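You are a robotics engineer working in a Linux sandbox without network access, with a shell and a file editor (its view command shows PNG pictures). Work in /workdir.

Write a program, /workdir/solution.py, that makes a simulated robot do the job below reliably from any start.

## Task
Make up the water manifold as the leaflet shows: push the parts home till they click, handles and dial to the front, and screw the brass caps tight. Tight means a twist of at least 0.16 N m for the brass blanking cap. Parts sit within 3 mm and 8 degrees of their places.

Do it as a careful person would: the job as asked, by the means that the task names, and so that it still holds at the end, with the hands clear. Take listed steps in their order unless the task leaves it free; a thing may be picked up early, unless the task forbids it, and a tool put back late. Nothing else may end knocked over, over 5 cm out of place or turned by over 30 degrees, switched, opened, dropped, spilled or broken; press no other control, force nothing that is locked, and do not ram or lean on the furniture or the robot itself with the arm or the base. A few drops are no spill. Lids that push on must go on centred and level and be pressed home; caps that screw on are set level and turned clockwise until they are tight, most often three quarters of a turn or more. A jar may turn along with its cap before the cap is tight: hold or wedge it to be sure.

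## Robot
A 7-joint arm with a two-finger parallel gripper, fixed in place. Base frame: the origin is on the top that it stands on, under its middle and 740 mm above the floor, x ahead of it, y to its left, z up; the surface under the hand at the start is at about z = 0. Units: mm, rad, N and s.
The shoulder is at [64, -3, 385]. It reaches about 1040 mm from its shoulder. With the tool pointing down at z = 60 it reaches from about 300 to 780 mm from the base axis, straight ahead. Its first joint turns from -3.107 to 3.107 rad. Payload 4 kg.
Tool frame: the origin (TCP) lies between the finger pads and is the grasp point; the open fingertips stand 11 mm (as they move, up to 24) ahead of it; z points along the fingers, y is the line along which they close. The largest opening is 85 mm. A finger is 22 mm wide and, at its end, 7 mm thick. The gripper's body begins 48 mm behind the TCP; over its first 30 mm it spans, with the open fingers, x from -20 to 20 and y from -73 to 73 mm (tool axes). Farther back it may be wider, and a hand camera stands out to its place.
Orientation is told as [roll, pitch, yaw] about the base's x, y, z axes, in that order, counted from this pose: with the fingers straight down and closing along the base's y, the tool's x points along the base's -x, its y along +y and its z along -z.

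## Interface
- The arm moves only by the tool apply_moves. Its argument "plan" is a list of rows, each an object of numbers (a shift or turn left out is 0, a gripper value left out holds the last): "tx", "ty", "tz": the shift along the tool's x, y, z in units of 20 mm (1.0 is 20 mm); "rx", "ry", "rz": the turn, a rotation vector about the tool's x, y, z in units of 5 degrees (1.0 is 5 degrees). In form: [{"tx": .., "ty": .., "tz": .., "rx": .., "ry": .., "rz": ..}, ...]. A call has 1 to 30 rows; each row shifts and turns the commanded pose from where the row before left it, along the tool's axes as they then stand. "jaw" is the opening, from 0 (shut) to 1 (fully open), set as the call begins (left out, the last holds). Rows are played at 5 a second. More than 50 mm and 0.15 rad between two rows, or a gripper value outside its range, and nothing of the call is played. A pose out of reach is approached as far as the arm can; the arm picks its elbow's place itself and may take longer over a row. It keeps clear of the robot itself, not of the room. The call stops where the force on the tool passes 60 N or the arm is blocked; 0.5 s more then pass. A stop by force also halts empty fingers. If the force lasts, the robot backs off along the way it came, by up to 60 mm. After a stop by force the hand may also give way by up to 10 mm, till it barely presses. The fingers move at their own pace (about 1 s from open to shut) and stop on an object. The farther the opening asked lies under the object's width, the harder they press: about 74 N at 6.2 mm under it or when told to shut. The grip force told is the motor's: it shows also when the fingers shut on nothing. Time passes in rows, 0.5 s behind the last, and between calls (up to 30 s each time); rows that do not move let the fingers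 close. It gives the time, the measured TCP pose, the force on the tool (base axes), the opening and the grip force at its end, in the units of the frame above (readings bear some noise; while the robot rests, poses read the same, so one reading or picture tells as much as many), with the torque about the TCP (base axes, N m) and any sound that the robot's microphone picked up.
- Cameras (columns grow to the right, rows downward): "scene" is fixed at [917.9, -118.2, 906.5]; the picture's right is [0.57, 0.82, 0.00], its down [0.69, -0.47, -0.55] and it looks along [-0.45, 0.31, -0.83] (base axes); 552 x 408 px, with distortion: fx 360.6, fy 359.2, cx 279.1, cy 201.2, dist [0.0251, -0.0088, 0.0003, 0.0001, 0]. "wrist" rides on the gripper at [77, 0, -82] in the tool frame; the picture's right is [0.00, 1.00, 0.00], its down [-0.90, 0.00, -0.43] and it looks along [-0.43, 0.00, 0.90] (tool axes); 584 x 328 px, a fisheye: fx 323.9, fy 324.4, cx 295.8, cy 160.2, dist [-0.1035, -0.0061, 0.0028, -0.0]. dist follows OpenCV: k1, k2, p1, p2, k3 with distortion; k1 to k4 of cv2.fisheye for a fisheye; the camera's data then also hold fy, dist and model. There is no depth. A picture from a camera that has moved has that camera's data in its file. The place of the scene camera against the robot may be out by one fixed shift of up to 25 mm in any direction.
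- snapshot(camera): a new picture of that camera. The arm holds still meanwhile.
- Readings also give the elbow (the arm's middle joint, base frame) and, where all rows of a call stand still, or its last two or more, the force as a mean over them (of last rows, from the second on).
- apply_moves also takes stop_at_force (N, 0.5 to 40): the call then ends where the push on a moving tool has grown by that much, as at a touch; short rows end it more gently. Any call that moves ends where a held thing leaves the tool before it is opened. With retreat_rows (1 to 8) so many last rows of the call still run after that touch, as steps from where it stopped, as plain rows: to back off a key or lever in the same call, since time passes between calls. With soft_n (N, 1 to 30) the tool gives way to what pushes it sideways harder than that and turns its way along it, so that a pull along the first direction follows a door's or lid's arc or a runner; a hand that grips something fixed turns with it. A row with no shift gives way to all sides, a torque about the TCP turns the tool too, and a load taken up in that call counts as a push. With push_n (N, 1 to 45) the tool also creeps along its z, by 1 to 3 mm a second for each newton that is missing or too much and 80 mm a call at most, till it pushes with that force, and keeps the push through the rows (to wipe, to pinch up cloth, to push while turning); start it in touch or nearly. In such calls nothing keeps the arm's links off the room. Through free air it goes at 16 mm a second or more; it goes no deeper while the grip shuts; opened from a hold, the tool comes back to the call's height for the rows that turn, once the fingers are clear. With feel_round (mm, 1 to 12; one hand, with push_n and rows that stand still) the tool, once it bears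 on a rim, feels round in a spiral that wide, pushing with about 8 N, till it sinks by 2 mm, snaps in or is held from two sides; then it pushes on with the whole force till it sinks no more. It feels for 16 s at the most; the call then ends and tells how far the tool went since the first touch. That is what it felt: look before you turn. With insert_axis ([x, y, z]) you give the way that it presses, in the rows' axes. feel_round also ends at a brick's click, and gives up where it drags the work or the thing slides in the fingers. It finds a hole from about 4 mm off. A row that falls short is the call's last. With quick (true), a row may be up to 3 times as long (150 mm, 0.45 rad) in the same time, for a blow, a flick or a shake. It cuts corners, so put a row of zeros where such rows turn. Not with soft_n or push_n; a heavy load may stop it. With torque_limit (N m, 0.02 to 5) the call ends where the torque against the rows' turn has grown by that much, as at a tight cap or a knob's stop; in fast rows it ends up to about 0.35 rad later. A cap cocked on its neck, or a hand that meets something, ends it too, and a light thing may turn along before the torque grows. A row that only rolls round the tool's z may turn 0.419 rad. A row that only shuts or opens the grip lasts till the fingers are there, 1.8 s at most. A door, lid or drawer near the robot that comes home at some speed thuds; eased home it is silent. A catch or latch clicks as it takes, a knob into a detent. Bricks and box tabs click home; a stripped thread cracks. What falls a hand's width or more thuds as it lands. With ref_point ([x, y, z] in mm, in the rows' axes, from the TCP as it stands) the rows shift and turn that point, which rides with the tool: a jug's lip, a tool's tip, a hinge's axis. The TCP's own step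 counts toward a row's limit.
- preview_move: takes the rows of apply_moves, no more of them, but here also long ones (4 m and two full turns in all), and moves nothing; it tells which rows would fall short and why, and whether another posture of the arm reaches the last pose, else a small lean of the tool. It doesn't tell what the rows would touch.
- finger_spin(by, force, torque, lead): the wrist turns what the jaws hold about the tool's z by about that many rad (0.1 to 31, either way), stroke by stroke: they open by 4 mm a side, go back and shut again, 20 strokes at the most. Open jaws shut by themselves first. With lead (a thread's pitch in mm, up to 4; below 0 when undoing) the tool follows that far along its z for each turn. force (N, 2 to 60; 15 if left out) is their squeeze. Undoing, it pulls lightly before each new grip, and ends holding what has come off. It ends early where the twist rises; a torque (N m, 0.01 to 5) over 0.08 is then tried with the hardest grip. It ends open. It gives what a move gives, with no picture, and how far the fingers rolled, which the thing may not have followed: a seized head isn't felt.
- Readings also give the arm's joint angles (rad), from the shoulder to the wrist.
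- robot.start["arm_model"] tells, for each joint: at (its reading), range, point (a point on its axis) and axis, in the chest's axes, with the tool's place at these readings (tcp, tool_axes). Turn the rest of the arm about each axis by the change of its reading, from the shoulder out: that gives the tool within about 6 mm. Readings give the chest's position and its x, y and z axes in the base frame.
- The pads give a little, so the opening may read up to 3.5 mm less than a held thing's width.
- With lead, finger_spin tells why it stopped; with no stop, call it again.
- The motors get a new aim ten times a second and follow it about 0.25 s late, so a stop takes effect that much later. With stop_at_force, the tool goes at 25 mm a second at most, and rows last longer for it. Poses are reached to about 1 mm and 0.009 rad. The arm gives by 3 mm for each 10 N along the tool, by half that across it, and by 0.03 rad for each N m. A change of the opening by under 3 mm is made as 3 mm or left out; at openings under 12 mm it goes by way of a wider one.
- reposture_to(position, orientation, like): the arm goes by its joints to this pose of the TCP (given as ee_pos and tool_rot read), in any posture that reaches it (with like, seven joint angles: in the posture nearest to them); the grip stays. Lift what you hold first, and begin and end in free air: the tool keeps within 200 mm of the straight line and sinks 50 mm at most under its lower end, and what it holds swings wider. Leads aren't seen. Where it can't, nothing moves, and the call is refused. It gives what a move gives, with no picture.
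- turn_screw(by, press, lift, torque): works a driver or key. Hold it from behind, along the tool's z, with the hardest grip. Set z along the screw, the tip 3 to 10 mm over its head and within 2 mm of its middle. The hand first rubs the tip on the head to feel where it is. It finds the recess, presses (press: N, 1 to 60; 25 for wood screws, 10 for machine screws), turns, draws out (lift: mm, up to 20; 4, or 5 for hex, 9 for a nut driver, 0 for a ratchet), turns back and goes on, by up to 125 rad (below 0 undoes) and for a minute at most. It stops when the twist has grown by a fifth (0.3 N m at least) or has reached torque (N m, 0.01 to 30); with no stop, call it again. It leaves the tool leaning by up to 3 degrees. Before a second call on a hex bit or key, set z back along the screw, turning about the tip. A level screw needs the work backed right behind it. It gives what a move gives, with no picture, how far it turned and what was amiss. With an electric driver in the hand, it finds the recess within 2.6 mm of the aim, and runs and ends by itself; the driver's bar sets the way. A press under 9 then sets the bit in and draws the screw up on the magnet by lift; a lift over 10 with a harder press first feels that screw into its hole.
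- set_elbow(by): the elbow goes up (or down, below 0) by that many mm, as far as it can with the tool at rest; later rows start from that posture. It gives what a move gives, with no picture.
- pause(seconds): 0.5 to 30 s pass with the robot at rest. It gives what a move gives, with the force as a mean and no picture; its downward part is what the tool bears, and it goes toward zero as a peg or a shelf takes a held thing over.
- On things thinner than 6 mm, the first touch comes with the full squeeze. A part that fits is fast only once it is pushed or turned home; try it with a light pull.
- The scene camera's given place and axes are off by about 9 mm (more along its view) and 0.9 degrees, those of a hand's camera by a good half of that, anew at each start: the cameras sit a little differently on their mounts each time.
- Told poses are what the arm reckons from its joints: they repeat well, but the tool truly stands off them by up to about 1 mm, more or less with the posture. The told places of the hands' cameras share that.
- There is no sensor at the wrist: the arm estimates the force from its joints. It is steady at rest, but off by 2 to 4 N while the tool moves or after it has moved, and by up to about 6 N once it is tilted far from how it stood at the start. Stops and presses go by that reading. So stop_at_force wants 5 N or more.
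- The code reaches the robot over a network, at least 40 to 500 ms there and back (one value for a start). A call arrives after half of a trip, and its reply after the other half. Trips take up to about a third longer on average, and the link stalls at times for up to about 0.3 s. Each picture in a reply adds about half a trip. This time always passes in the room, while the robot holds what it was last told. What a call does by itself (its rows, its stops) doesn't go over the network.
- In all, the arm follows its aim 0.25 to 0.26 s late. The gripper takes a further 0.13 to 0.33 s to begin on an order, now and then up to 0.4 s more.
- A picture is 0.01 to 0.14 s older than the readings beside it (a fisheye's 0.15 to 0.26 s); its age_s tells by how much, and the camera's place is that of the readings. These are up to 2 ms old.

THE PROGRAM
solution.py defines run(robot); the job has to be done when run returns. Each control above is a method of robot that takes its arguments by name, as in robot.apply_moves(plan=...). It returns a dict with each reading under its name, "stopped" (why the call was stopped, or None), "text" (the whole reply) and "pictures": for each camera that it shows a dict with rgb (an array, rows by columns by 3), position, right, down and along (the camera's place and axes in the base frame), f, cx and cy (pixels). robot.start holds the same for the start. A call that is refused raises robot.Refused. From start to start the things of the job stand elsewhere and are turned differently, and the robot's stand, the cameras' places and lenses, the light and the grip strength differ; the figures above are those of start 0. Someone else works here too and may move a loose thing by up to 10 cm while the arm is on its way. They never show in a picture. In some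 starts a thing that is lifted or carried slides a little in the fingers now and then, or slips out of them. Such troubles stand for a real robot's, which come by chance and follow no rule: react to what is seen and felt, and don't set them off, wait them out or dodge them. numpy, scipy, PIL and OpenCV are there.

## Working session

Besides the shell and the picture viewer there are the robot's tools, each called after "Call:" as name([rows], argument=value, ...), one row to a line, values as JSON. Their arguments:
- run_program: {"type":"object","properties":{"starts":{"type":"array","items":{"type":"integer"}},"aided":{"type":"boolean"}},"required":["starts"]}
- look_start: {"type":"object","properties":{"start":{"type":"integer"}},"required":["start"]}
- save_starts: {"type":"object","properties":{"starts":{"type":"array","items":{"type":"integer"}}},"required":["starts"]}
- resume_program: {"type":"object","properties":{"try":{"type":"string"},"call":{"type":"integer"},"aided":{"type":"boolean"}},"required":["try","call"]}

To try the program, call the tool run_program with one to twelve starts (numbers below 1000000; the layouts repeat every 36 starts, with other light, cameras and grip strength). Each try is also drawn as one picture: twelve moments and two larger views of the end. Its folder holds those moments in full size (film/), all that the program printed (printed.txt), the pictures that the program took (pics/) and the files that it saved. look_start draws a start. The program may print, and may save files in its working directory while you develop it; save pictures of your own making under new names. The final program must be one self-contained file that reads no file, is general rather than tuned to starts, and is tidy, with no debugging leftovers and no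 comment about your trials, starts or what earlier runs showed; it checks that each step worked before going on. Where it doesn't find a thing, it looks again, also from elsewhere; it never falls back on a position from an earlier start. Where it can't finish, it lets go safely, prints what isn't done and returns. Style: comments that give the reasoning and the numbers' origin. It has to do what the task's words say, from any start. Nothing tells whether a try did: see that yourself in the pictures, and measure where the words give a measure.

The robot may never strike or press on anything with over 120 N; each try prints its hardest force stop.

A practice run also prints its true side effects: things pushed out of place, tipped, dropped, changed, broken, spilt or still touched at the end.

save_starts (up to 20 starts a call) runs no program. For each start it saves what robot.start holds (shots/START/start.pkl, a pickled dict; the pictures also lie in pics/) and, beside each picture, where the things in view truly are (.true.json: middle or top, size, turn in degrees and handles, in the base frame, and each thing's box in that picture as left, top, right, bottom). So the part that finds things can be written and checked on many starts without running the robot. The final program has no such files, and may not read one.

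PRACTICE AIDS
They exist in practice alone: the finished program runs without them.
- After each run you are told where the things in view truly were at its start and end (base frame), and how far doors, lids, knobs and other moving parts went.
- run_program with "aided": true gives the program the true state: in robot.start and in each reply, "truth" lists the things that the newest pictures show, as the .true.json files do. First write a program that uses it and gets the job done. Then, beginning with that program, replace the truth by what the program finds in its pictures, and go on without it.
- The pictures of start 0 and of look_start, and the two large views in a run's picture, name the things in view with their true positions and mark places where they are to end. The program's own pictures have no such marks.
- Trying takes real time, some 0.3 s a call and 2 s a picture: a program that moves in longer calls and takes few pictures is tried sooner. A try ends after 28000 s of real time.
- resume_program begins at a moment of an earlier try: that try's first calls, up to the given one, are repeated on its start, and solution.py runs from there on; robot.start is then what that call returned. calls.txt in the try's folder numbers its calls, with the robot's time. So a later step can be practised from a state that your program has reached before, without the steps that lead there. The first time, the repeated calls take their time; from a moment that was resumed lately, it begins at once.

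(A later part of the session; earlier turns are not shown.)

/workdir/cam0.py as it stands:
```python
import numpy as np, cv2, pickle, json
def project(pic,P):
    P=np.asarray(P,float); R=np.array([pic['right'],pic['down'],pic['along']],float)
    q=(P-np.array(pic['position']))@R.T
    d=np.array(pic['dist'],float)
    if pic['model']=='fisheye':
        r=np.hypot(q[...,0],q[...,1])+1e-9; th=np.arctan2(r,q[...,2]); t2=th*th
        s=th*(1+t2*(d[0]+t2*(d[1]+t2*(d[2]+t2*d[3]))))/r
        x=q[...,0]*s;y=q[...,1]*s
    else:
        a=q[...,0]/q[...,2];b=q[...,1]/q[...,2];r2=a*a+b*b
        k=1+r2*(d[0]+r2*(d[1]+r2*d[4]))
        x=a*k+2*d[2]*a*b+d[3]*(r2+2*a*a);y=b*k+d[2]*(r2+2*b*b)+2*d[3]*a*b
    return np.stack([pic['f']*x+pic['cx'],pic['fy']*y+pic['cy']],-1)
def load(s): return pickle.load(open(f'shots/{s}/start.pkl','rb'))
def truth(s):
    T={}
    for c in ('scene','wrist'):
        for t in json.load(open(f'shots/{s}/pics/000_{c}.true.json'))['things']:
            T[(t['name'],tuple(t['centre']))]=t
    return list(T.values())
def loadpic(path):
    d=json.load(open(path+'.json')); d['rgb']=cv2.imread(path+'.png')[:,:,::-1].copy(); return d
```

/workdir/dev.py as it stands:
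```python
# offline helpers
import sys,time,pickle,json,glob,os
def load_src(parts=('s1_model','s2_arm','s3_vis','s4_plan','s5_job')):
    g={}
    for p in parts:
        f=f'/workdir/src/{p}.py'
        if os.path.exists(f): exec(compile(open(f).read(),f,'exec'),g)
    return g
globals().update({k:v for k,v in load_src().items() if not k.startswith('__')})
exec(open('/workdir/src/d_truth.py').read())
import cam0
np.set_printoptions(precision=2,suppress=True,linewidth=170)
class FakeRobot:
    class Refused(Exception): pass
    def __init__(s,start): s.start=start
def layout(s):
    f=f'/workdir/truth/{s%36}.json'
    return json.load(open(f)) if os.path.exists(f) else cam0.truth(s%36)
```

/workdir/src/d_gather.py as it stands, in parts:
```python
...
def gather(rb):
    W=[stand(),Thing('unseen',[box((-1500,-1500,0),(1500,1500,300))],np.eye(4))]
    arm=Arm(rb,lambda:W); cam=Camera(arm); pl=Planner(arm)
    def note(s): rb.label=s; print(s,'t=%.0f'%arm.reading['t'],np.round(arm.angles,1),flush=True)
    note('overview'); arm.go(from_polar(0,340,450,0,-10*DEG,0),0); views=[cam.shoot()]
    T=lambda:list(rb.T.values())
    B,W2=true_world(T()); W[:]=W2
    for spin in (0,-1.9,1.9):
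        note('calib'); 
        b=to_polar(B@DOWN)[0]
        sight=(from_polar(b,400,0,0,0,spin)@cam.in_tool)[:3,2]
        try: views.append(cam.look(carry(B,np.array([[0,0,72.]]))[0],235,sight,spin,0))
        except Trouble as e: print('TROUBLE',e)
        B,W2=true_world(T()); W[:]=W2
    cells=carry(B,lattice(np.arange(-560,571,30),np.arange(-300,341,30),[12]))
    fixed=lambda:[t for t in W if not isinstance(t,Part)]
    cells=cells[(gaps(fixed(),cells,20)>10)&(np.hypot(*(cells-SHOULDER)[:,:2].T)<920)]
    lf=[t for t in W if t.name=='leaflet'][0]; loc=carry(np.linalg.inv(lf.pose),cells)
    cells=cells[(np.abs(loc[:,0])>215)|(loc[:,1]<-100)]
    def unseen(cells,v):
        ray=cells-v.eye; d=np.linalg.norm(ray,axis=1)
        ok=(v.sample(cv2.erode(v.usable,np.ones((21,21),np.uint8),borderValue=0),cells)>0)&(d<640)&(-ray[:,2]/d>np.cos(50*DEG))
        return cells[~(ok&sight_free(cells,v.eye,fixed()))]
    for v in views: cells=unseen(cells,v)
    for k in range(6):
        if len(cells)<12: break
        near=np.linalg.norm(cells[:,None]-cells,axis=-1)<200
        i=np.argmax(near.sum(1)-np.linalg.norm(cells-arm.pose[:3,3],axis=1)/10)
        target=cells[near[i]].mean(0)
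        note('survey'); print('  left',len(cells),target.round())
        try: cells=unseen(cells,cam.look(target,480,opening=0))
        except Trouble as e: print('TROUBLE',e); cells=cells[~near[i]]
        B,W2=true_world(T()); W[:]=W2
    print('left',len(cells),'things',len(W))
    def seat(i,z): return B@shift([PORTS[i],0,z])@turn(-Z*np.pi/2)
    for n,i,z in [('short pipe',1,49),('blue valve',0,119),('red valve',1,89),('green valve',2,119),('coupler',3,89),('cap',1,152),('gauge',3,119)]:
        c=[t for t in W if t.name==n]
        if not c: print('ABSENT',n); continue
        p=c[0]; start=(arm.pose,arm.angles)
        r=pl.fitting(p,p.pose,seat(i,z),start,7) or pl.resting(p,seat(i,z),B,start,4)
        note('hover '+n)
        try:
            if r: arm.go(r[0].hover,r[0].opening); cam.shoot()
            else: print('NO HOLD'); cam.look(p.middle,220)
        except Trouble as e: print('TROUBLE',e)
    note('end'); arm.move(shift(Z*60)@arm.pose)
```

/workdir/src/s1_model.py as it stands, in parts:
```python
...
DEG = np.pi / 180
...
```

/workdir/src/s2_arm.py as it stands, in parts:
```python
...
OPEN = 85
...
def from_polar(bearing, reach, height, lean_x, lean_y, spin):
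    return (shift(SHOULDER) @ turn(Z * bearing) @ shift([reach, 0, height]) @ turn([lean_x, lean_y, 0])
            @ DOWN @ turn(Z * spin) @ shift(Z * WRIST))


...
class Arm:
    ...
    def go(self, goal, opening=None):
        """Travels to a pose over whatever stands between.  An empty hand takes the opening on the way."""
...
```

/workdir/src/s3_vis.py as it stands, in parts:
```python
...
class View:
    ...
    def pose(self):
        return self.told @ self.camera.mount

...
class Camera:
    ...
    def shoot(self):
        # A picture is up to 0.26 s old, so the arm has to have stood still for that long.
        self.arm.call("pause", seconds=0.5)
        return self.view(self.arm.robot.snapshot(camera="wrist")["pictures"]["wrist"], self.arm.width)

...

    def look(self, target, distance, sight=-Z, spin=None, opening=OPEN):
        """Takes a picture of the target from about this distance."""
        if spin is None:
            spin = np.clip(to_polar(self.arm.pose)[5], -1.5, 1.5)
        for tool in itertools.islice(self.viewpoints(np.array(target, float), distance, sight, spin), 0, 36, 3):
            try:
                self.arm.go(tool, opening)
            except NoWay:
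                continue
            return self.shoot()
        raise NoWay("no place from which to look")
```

Call:
run_program(starts=[37,41,44], aided=true)

```text
start 37: the program ran to its end; ended at 16 s after 8 calls; force stops 0; side effects: none; picture: runs/027_start37/film.png
truly, at the start (base frame, mm): long copper pipe middle [649.0, 228.0, 54.0], turned -135.0 degrees; short copper pipe middle [547.0, 126.0, 39.0], turned -135.0 degrees; long copper pipe middle [615.0, 194.0, 54.0], turned -135.0 degrees; short copper pipe middle [581.0, 160.0, 39.0], turned -135.0 degrees; blue service valve middle [215.0, 39.0, 14.0], turned 169.0 degrees; red service valve middle [227.0, -255.0, 14.0], turned 114.0 degrees; green service valve middle [307.0, 194.0, 14.0], turned -91.0 degrees; brass blanking cap middle [162.0, -110.0, 9.0], turned -170.0 degrees; brass blanking cap middle [87.0, -145.0, 9.0], turned 35.0 degrees; straight coupler middle [497.0, 23.0, 13.0], turned -19.0 degrees; test gauge middle [746.0, 147.0, 12.0], turned -7.0 degrees
truly, at the end (base frame, mm): long copper pipe middle [649.0, 228.0, 54.0], turned -135.0 degrees; short copper pipe middle [547.0, 126.0, 39.0], turned -135.0 degrees; long copper pipe middle [615.0, 194.0, 54.0], turned -135.0 degrees; short copper pipe middle [581.0, 160.0, 39.0], turned -135.0 degrees; blue service valve middle [215.0, 39.0, 14.0], turned 169.0 degrees; red service valve middle [227.0, -255.0, 14.0], turned 114.0 degrees; green service valve middle [307.0, 194.0, 14.0], turned -91.0 degrees; brass blanking cap middle [162.0, -110.0, 9.0], turned -170.0 degrees; brass blanking cap middle [87.0, -145.0, 9.0], turned 35.0 degrees; straight coupler middle [497.0, 23.0,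 13.0], turned -19.0 degrees; test gauge middle [746.0, 147.0, 12.0], turned -7.0 degrees
STOP 3.1 the jaws are shut, and hold nothing None 0.0
spin [329.6, 433.0, 307.4] 0.0 F [-0.2, 0.0, 0.2] Tz 0.0 w 0.0 {'stopped': 'the jaws are shut, and hold nothing', 'fingers rolled': 0.0, 'strokes': 0}
3.1 [0.908, 0.564, -0.171, 1.424, 0.098, 1.161, 2.051] ['strokes: 0', 'stopped: the jaws are shut, and hold nothing'] []
STOP 5.8 the jaws are shut, and hold nothing None 0.0
spin [329.6, 433.0, 307.4] 0.0 F [0.0, 0.1, 0.0] Tz 0.01 w 0.0 {'stopped': 'the jaws are shut, and hold nothing', 'fingers rolled': 0.0, 'strokes': 0}
5.8 [0.908, 0.564, -0.171, 1.424, 0.098, 1.161, 2.051] ['strokes: 0', 'stopped: the jaws are shut, and hold nothing'] []
STOP 8.5 the jaws are shut, and hold nothing None 0.0
spin [329.6, 433.0, 307.4] 0.0 F [0.0, -0.2, 0.0] Tz 0.01 w 0.0 {'stopped': 'the jaws are shut, and hold nothing', 'fingers rolled': 0.0, 'strokes': 0}
8.5 [0.908, 0.564, -0.171, 1.424, 0.098, 1.161, 2.051] ['strokes: 0', 'stopped: the jaws are shut, and hold nothing'] []
12.8 [329.3, 432.8, 307.1] [424.0, 142.0, 541.0] [0.405, 1.204, -1.747, 1.401, 1.23, 1.792, 1.264] chest axes: [[1.0, 0.0, 0.0], [0.0, 1.0, 0.0], [0.0, 0.0, 1.0]]
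16.2 [329.3, 433.1, 307.5] [233.8, 156.0, 735.1] [0.756, 0.597, -0.429, 1.417, 0.255, 1.18, 1.925] chest axes: [[1.0, 0.0, 0.0], [0.0, 1.0, 0.0], [0.0, 0.0, 1.0]]

start 41: the program ran to its end; ended at 15 s after 8 calls; force stops 0; side effects: none; picture: runs/027_start41/film.png
truly, at the start (base frame, mm): long copper pipe middle [298.0, 20.0, 54.0], turned -90.0 degrees; short copper pipe middle [298.0, -124.0, 39.0], turned -90.0 degrees; long copper pipe middle [298.0, -28.0, 54.0], turned -90.0 degrees; short copper pipe middle [298.0, -76.0, 39.0], turned -90.0 degrees; blue service valve middle [76.0, -340.0, 14.0], turned -13.0 degrees; red service valve middle [84.0, -565.0, 14.0], turned -72.0 degrees; green service valve middle [102.0, -464.0, 14.0], turned -168.0 degrees; brass blanking cap middle [247.0, -565.0, 9.0], turned -121.0 degrees; brass blanking cap middle [320.0, -628.0, 9.0], turned -62.0 degrees; brass blanking cap middle [355.0, -736.0, 9.0], turned -104.0 degrees; straight coupler middle [342.0, -91.0, 13.0], turned -15.0 degrees; test gauge middle [471.0, -41.0, 12.0], turned -40.0 degrees; manifold leaflet middle [501.0, -344.0, 133.0], turned -87.0 degrees
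truly, at the end (base frame, mm): long copper pipe middle [298.0, 20.0, 54.0], turned -90.0 degrees; short copper pipe middle [298.0, -124.0, 39.0], turned -90.0 degrees; long copper pipe middle [298.0, -28.0, 54.0], turned -90.0 degrees; short copper pipe middle [298.0, -76.0, 39.0], turned -90.0 degrees; blue service valve middle [76.0, -340.0, 14.0], turned -13.0 degrees; red service valve middle [84.0, -565.0, 14.0], turned -72.0 degrees; green service valve middle [102.0, -464.0, 14.0], turned -168.0 degrees; brass blanking cap middle [247.0, -565.0, 9.0], turned -121.0 degrees; brass blanking cap middle [320.0, -628.0, 9.0], turned -62.0 degrees; brass blanking cap middle [355.0, -736.0, 9.0], turned -104.0 degrees; straight coupler middle [342.0, -91.0, 13.0], turned -15.0 degrees; test gauge middle [471.0, -41.0, 12.0], turned -40.0 degrees; manifold leaflet middle [501.0, -344.0, 133.0], turned -87.0 degrees
STOP 3.0 the jaws are shut, and hold nothing None 0.0
spin [279.2, -383.3, 331.3] 0.0 F [-0.1, 0.0, -0.1] Tz 0.03 w 0.0 {'stopped': 'the jaws are shut, and hold nothing', 'fingers rolled': 0.0, 'strokes': 0}
3.0 [-1.009, 0.382, 0.065, 1.63, -0.028, 1.129, -2.061] ['strokes: 0', 'stopped: the jaws are shut, and hold nothing'] []
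STOP 5.3 the jaws are shut, and hold nothing None 0.0
spin [279.2, -383.3, 331.3] 0.0 F [0.2, 0.0, -0.1] Tz 0.03 w 0.0 {'stopped': 'the jaws are shut, and hold nothing', 'fingers rolled': 0.0, 'strokes': 0}
5.3 [-1.009, 0.382, 0.065, 1.63, -0.028, 1.129, -2.061] ['strokes: 0', 'stopped: the jaws are shut, and hold nothing'] []
STOP 7.6 the jaws are shut, and hold nothing None 0.0
spin [279.2, -383.3, 331.3] 0.0 F [0.1, 0.0, -0.1] Tz 0.03 w 0.0 {'stopped': 'the jaws are shut, and hold nothing', 'fingers rolled': 0.0, 'strokes': 0}
7.6 [-1.009, 0.382, 0.065, 1.63, -0.028, 1.129, -2.061] ['strokes: 0', 'stopped: the jaws are shut, and hold nothing'] []
12.1 [279.1, -383.3, 331.1] [420.1, -109.9, 573.0] [-0.262, 1.091, 1.883, 1.658, -1.051, 1.803, -1.084] chest axes: [[1.0, 0.0, 0.0], [0.0, 1.0, 0.0], [0.0, 0.0, 1.0]]
15.4 [279.3, -383.5, 331.5] [196.0, -108.0, 767.9] [-0.634, 0.417, 0.606, 1.646, -0.255, 1.159, -1.84] chest axes: [[1.0, 0.0, 0.0], [0.0, 1.0, 0.0], [0.0, 0.0, 1.0]]

start 44: the program ran to its end; ended at 15 s after 8 calls; force stops 0; side effects: none; picture: runs/027_start44/film.png
truly, at the start (base frame, mm): long copper pipe middle [267.0, 154.0, 54.0], turned -45.0 degrees; short copper pipe middle [369.0, 52.0, 39.0], turned -45.0 degrees; long copper pipe middle [301.0, 120.0, 54.0], turned -45.0 degrees; short copper pipe middle [335.0, 86.0, 39.0], turned -45.0 degrees; blue service valve middle [485.0, -312.0, 14.0], turned 11.0 degrees; red service valve middle [590.0, -370.0, 14.0], turned 48.0 degrees; green service valve middle [614.0, -289.0, 14.0], turned -118.0 degrees; brass blanking cap middle [611.0, -174.0, 9.0], turned -41.0 degrees; brass blanking cap middle [755.0, -276.0, 9.0], turned 141.0 degrees; brass blanking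 cap middle [803.0, -313.0, 9.0], turned 92.0 degrees; straight coupler middle [196.0, -181.0, 13.0], turned -80.0 degrees; test gauge middle [280.0, 32.0, 12.0], turned 155.0 degrees; manifold leaflet middle [684.0, 31.0, 133.0], turned -26.0 degrees
truly, at the end (base frame, mm): long copper pipe middle [267.0, 154.0, 54.0], turned -45.0 degrees; short copper pipe middle [369.0, 52.0, 39.0], turned -45.0 degrees; long copper pipe middle [301.0, 120.0, 54.0], turned -45.0 degrees; short copper pipe middle [335.0, 86.0, 39.0], turned -45.0 degrees; blue service valve middle [485.0, -312.0, 14.0], turned 11.0 degrees; red service valve middle [590.0, -370.0, 14.0], turned 48.0 degrees; green service valve middle [614.0, -289.0, 14.0], turned -118.0 degrees; brass blanking cap middle [611.0, -174.0, 9.0], turned -41.0 degrees; brass blanking cap middle [755.0, -276.0, 9.0], turned 141.0 degrees; brass blanking cap middle [803.0, -313.0, 9.0], turned 92.0 degrees; straight coupler middle [196.0, -181.0, 13.0], turned -80.0 degrees; test gauge middle [280.0, 32.0, 12.0], turned 155.0 degrees; manifold leaflet middle [684.0, 31.0, 133.0], turned -26.0 degrees
STOP 3.3 the jaws are shut, and hold nothing None 0.0
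spin [459.4, 15.1, 339.5] 0.0 F [0.1, 0.3, 0.2] Tz -0.02 w 0.0 {'stopped': 'the jaws are shut, and hold nothing', 'fingers rolled': 0.0, 'strokes': 0}
3.3 [-0.784, 0.628, -1.318, 1.719, 0.63, 1.302, 2.473] ['strokes: 0', 'stopped: the jaws are shut, and hold nothing'] []
STOP 5.8 the jaws are shut, and hold nothing None 0.0
spin [459.4, 15.1, 339.5] 0.0 F [0.1, 0.3, 0.2] Tz -0.03 w 0.0 {'stopped': 'the jaws are shut, and hold nothing', 'fingers rolled': 0.0, 'strokes': 0}
5.8 [-0.784, 0.628, -1.318, 1.719, 0.63, 1.302, 2.471] ['strokes: 0', 'stopped: the jaws are shut, and hold nothing'] []
STOP 8.3 the jaws are shut, and hold nothing None 0.0
spin [459.4, 15.1, 339.5] 0.0 F [0.0, 0.3, 0.2] Tz -0.02 w 0.0 {'stopped': 'the jaws are shut, and hold nothing', 'fingers rolled': 0.0, 'strokes': 0}
8.3 [-0.784, 0.628, -1.318, 1.719, 0.63, 1.302, 2.471] ['strokes: 0', 'stopped: the jaws are shut, and hold nothing'] []
11.0 [459.3, 15.0, 339.3] [357.0, -258.8, 533.1] [-0.682, 1.223, -2.018, 1.723, 1.131, 1.927, 1.941] chest axes: [[1.0, 0.0, 0.0], [0.0, 1.0, 0.0], [0.0, 0.0, 1.0]]
14.5 [459.4, 15.0, 339.9] [185.9, -70.0, 779.9] [-0.457, 0.358, -0.663, 1.73, 0.241, 1.136, 2.864] chest axes: [[1.0, 0.0, 0.0], [0.0, 1.0, 0.0], [0.0, 0.0, 1.0]]
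```

```bash
cd /workdir && chmod +x build.sh && sed -i "s/print(s,'t=%.0f'%arm.reading\['t'\],np.round(arm.angles,1),flush=True)/print(s[:9],'%.0f'%arm.reading['t'],end='; ')/; s/print('  left',len(cells),target.round())/print(len(cells),end=' ')/" src/d_gather.py && ./build.sh solution.py src/s1_model.py src/s2_arm.py src/s3_vis.py src/s4_plan.py src/d_truth.py src/d_proxy.py src/d_gather.py && python3 -c "import solution; print(solution.gather)"
```

```text
<function gather at 0x7f3e5cdeee80>
```

Call:
run_program(starts=[37,41,44], aided=true)

```text
start 37: the program ran to its end; ended at 177 s after 74 calls; force stops 0; side effects: none; picture: runs/028_start37/film.png
truly, at the start (base frame, mm): long copper pipe middle [649.0, 228.0, 54.0], turned -135.0 degrees; short copper pipe middle [547.0, 126.0, 39.0], turned -135.0 degrees; long copper pipe middle [615.0, 194.0, 54.0], turned -135.0 degrees; short copper pipe middle [581.0, 160.0, 39.0], turned -135.0 degrees; blue service valve middle [215.0, 39.0, 14.0], turned 169.0 degrees; red service valve middle [227.0, -255.0, 14.0], turned 114.0 degrees; green service valve middle [307.0, 194.0, 14.0], turned -91.0 degrees; brass blanking cap middle [162.0, -110.0, 9.0], turned -170.0 degrees; brass blanking cap middle [87.0, -145.0, 9.0], turned 35.0 degrees; straight coupler middle [497.0, 23.0, 13.0], turned -19.0 degrees; test gauge middle [746.0, 147.0, 12.0], turned -7.0 degrees
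truly, at the end (base frame, mm): long copper pipe middle [649.0, 228.0, 54.0], turned -135.0 degrees; short copper pipe middle [547.0, 126.0, 39.0], turned -135.0 degrees; long copper pipe middle [615.0, 194.0, 54.0], turned -135.0 degrees; short copper pipe middle [581.0, 160.0, 39.0], turned -135.0 degrees; blue service valve middle [215.0, 39.0, 14.0], turned 169.0 degrees; red service valve middle [227.0, -255.0, 14.0], turned 114.0 degrees; green service valve middle [307.0, 194.0, 14.0], turned -91.0 degrees; brass blanking cap middle [162.0, -110.0, 9.0], turned -170.0 degrees; brass blanking cap middle [87.0, -145.0, 9.0], turned 35.0 degrees; brass blanking cap middle [17.0, -266.0, 9.0], turned -155.0 degrees; straight coupler middle [497.0, 23.0, 13.0], turned -19.0 degrees; test gauge middle [746.0, 147.0, 12.0], turned -7.0 degrees; manifold leaflet middle [548.0, -128.0, 133.0], turned -135.0 degrees
overview 0; calib 13; calib 18; calib 26; survey 41; 456 survey 48; 316 survey 59; 223 survey 64; 166 survey 70; 129 survey 74; 107 left 94 things 17
hover sho 78; hover blu 88; hover red 99; hover gre 123; hover cou 143; hover cap 151; hover gau 164; end 175;

start 41: the program ran to its end; ended at 135 s after 64 calls; force stops 0; side effects: none; picture: runs/028_start41/film.png
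truly, at the start (base frame, mm): long copper pipe middle [298.0, 20.0, 54.0], turned -90.0 degrees; short copper pipe middle [298.0, -124.0, 39.0], turned -90.0 degrees; long copper pipe middle [298.0, -28.0, 54.0], turned -90.0 degrees; short copper pipe middle [298.0, -76.0, 39.0], turned -90.0 degrees; blue service valve middle [76.0, -340.0, 14.0], turned -13.0 degrees; red service valve middle [84.0, -565.0, 14.0], turned -72.0 degrees; green service valve middle [102.0, -464.0, 14.0], turned -168.0 degrees; brass blanking cap middle [247.0, -565.0, 9.0], turned -121.0 degrees; brass blanking cap middle [320.0, -628.0, 9.0], turned -62.0 degrees; brass blanking cap middle [355.0, -736.0, 9.0], turned -104.0 degrees; straight coupler middle [342.0, -91.0, 13.0], turned -15.0 degrees; test gauge middle [471.0, -41.0, 12.0], turned -40.0 degrees; manifold leaflet middle [501.0, -344.0, 133.0], turned -87.0 degrees
truly, at the end (base frame, mm): long copper pipe middle [298.0, 20.0, 54.0], turned -90.0 degrees; short copper pipe middle [298.0, -124.0, 39.0], turned -90.0 degrees; long copper pipe middle [298.0, -28.0, 54.0], turned -90.0 degrees; short copper pipe middle [298.0, -76.0, 39.0], turned -90.0 degrees; blue service valve middle [76.0, -340.0, 14.0], turned -13.0 degrees; red service valve middle [84.0, -565.0, 14.0], turned -72.0 degrees; green service valve middle [102.0, -464.0, 14.0], turned -168.0 degrees; brass blanking cap middle [247.0, -565.0, 9.0], turned -121.0 degrees; brass blanking cap middle [320.0, -628.0, 9.0], turned -62.0 degrees; brass blanking cap middle [355.0, -736.0, 9.0], turned -104.0 degrees; straight coupler middle [342.0, -91.0, 13.0], turned -15.0 degrees; test gauge middle [471.0, -41.0, 12.0], turned -40.0 degrees; manifold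 leaflet middle [501.0, -344.0, 133.0], turned -87.0 degrees
overview 0; calib 12; calib 19; calib 26; survey 39; 371 survey 44; 249 survey 47; 168 survey 57; 108 TROUBLE no place from which to look
survey 57; 55 survey 61; 49 left 45 things 17
hover sho 63; hover blu 72; hover red 81; hover gre 90; hover cou 95; NO HOLD
hover cap 108; hover gau 119; end 134;

start 44: the program ran to its end; ended at 125 s after 61 calls; force stops 0; side effects: none; picture: runs/028_start44/film.png
truly, at the start (base frame, mm): long copper pipe middle [267.0, 154.0, 54.0], turned -45.0 degrees; short copper pipe middle [369.0, 52.0, 39.0], turned -45.0 degrees; long copper pipe middle [301.0, 120.0, 54.0], turned -45.0 degrees; short copper pipe middle [335.0, 86.0, 39.0], turned -45.0 degrees; blue service valve middle [485.0, -312.0, 14.0], turned 11.0 degrees; red service valve middle [590.0, -370.0, 14.0], turned 48.0 degrees; green service valve middle [614.0, -289.0, 14.0], turned -118.0 degrees; brass blanking cap middle [611.0, -174.0, 9.0], turned -41.0 degrees; brass blanking cap middle [755.0, -276.0, 9.0], turned 141.0 degrees; brass blanking cap middle [803.0, -313.0, 9.0], turned 92.0 degrees; straight coupler middle [196.0, -181.0, 13.0], turned -80.0 degrees; test gauge middle [280.0, 32.0, 12.0], turned 155.0 degrees; manifold leaflet middle [684.0, 31.0, 133.0], turned -26.0 degrees
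truly, at the end (base frame, mm): long copper pipe middle [267.0, 154.0, 54.0], turned -45.0 degrees; short copper pipe middle [369.0, 52.0, 39.0], turned -45.0 degrees; long copper pipe middle [301.0, 120.0, 54.0], turned -45.0 degrees; short copper pipe middle [335.0, 86.0, 39.0], turned -45.0 degrees; blue service valve middle [485.0, -312.0, 14.0], turned 11.0 degrees; red service valve middle [590.0, -370.0, 14.0], turned 48.0 degrees; green service valve middle [614.0, -289.0, 14.0], turned -118.0 degrees; brass blanking cap middle [611.0, -174.0, 9.0], turned -41.0 degrees; brass blanking cap middle [755.0, -276.0, 9.0], turned 141.0 degrees; brass blanking cap middle [803.0, -313.0, 9.0], turned 92.0 degrees; straight coupler middle [196.0, -181.0, 13.0], turned -80.0 degrees; test gauge middle [280.0, 32.0, 12.0], turned 155.0 degrees; manifold leaflet middle [684.0, 31.0, 133.0], turned -26.0 degrees
overview 0; calib 15; calib 20; calib 28; survey 41; 397 survey 45; 275 survey 56; 186 survey 59; 131 TROUBLE no place from which to look
survey 59; 98 survey 69; 69 left 20 things 17
hover sho 74; hover blu 83; NO HOLD
hover red 90; hover gre 95; hover cou 100; hover cap 107; hover gau 114; end 123;
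```

```bash
cd /workdir && cat >> dev.py <<'EOF'
def data(run):
    d=pickle.load(open((glob.glob(f'/workdir/runs/{run}*/data.pkl') or sorted(glob.glob(f'/workdir/runs/*_start{run}/data.pkl')))[-1],'rb'))
    for s in d['shots']: s['pic']['rgb']=cv2.imdecode(s['pic']['png'],1)[:,:,::-1].copy()
    return d
def sheet(ims,cols,path,scale=1):
    ims=[cv2.resize(i,None,fx=scale,fy=scale,interpolation=cv2.INTER_AREA if scale<1 else cv2.INTER_CUBIC) for i in ims]
    while len(ims)%cols: ims.append(ims[0]*0)
    cv2.imwrite(path,np.vstack([np.hstack(ims[i:i+cols]) for i in range(0,len(ims),cols)])[:,:,::-1])
EOF
python3 - <<'EOF'
from dev import *
d=data('028_start37')
sheet([s['pic']['rgb'] for s in d['shots']],3,'v/a.png')
print([s['label'] for s in d['shots']])
EOF
```

```text
['overview', 'calib', 'calib', 'calib', 'survey', 'survey', 'survey', 'survey', 'survey', 'survey', 'hover short pipe', 'hover blue valve', 'hover red valve', 'hover green valve', 'hover coupler', 'hover cap', 'hover gauge']
```

View /workdir/v/a.png

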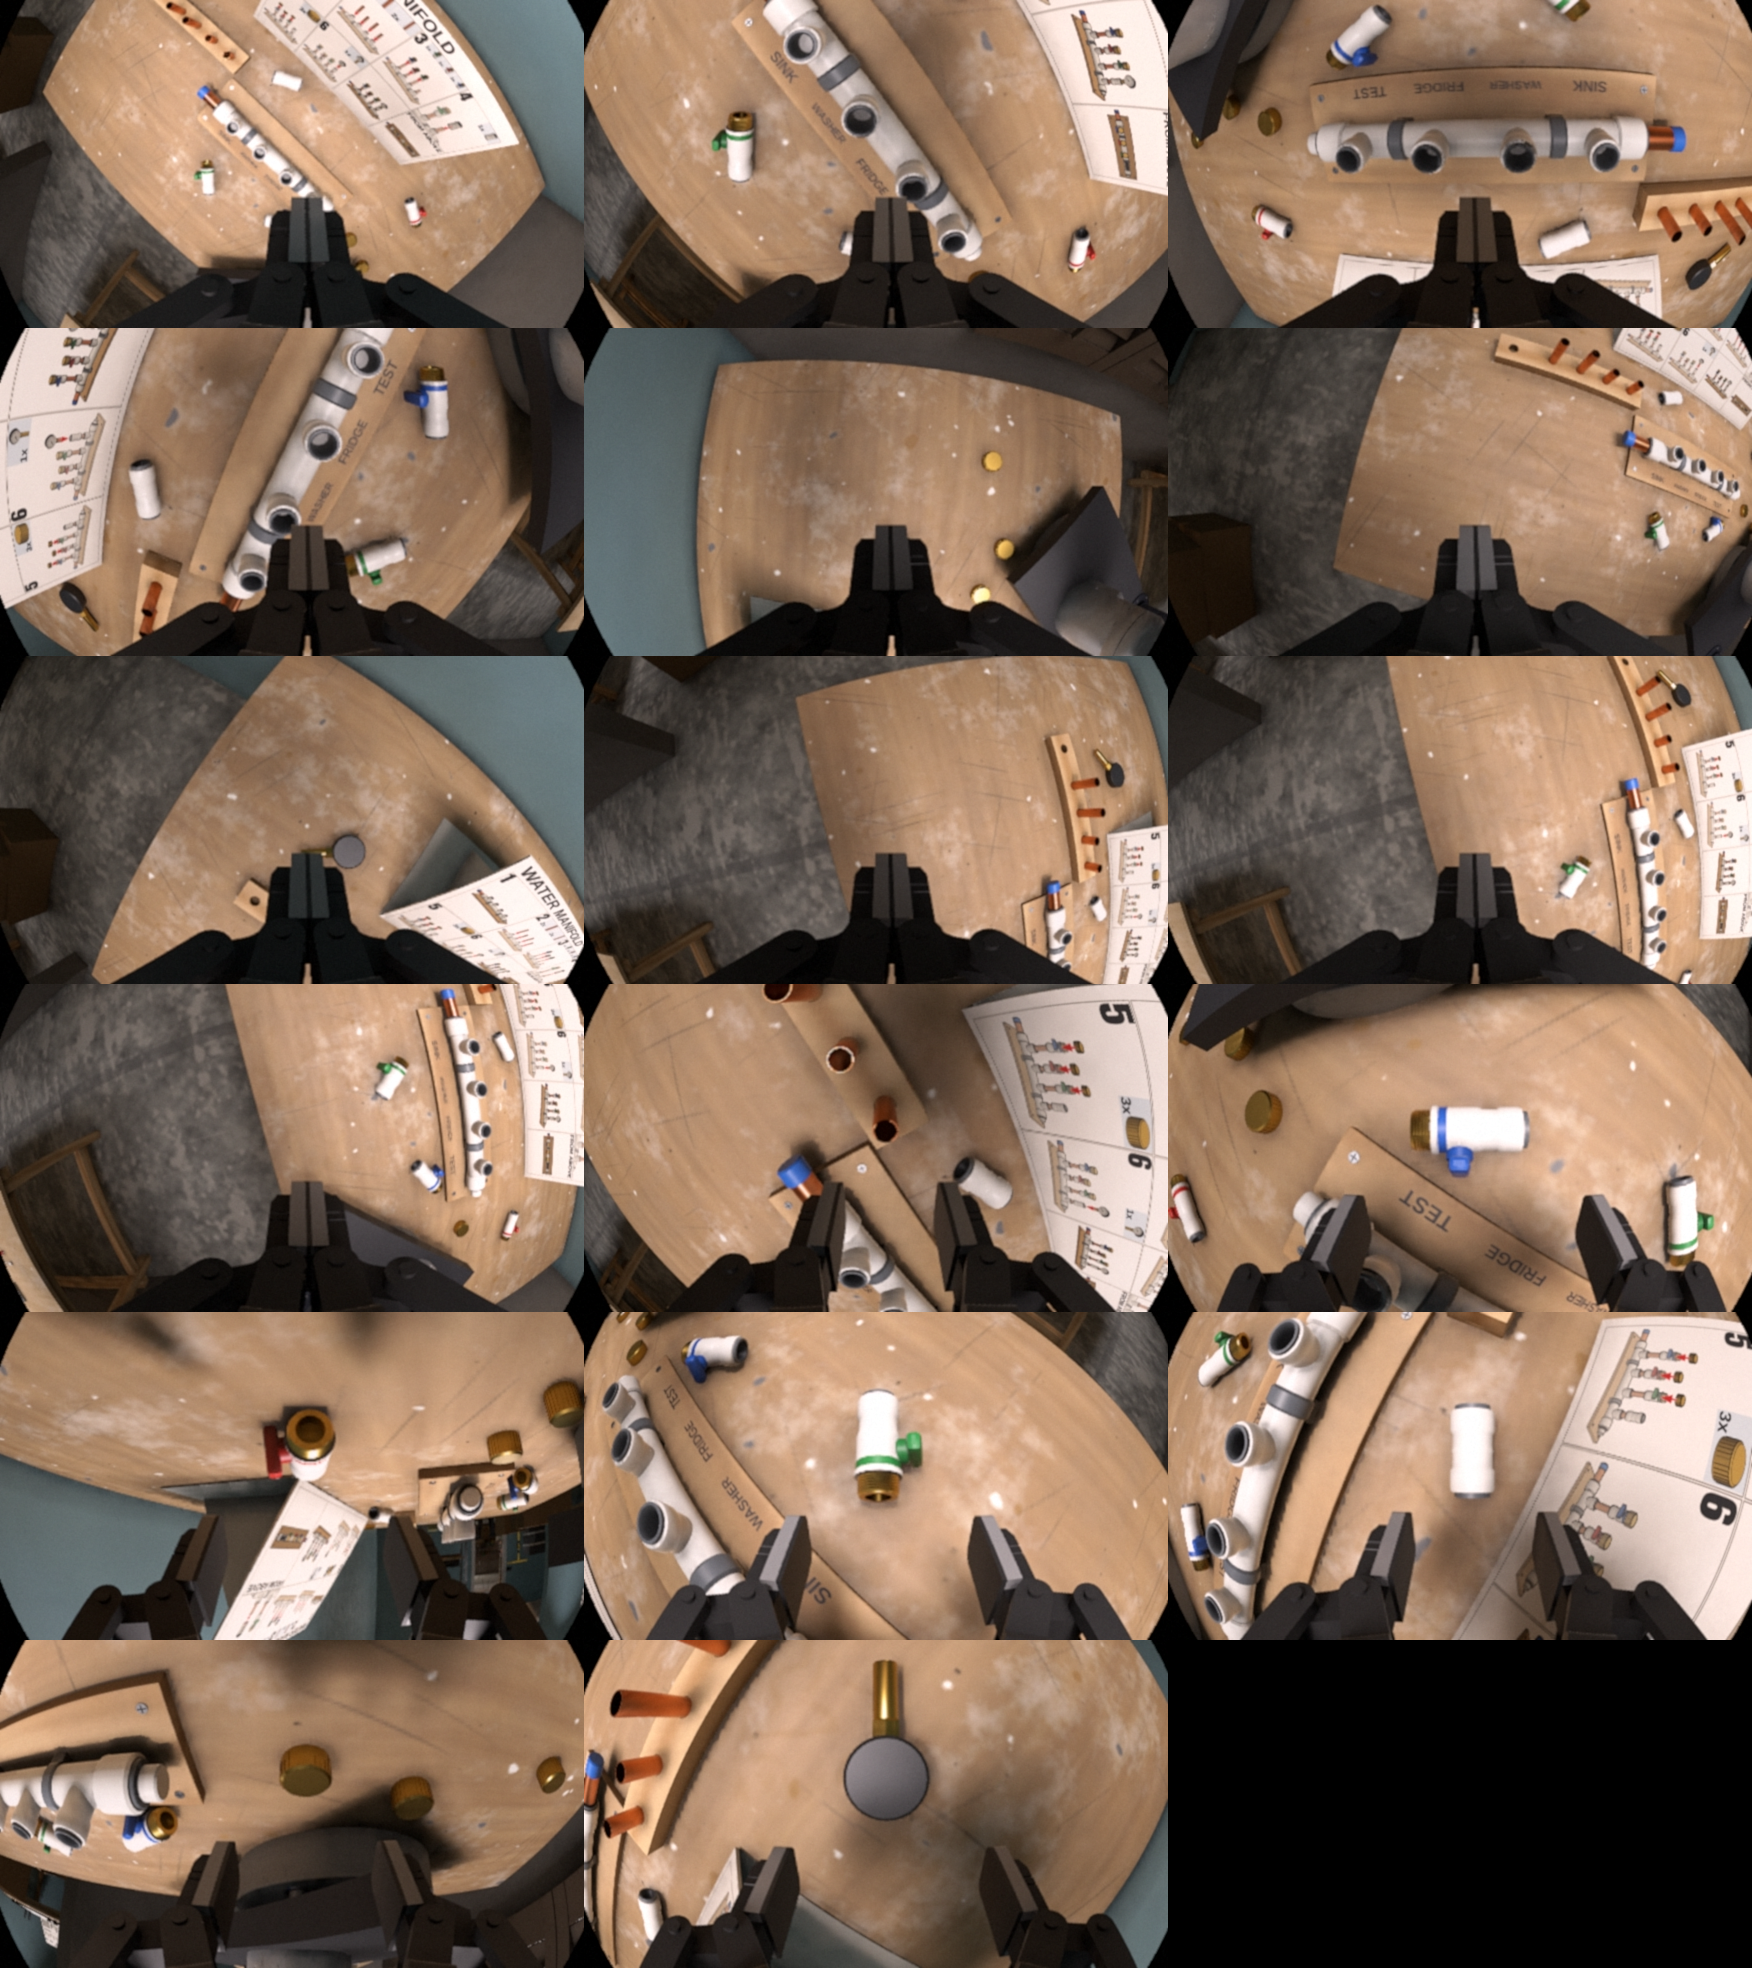

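```bash
cd /workdir && python3 - <<'EOF'
s=open('src/d_gather.py').read()
s=s.replace("note('overview'); arm.go(from_polar(0,340,450,0,-10*DEG,0),0); views=[cam.shoot()]","note('overview'); arm.go(from_polar(0,400,420,0,0,0)); views=[cam.shoot()]; arm.go(from_polar(0,330,420,0,-28*DEG,0)); views.append(cam.shoot())")
s=s.replace("235,sight,spin,0)","240,sight,spin)").replace("cam.look(target,480,opening=0)","cam.look(target,500)").replace("(d<640)&(-ray[:,2]/d>np.cos(50*DEG))","(d<760)&(-ray[:,2]/d>np.cos(50*DEG))")
s=s.replace("for k in range(6):","for k in range(4):").replace("near.sum(1)-np.linalg.norm(cells-arm.pose[:3,3],axis=1)/10","near.sum(1)-np.linalg.norm(cells-B[:3,3],axis=1)/5")
s=s.replace("print(s[:9],'%.0f'%arm.reading['t'],end='; ')","None").replace("print(len(cells),end=' ')","pass").replace("print('NO HOLD')","print('NO HOLD',n)").replace("print('TROUBLE',e)","print('TROUBLE',rb.label,e)")
s=s.replace("for spin in (0,-1.9,1.9):","for spin in (0,-1.7,1.7):")
open('src/d_gather.py','w').write(s)
s=open('src/s3_vis.py').read()
s=s.replace("def look(self, target, distance, sight=-Z, spin=None, opening=OPEN):","def look(self, target, distance, sight=-Z, spin=None):").replace("self.arm.go(tool, opening)","self.arm.go(tool, OPEN)")
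open('src/s3_vis.py','w').write(s)
EOF
./build.sh solution.py src/s1_model.py src/s2_arm.py src/s3_vis.py src/s4_plan.py src/d_truth.py src/d_proxy.py src/d_gather.py && python3 -c "import solution; print(solution.gather)"
```

```text
<function gather at 0x7fc37cd76f20>
```

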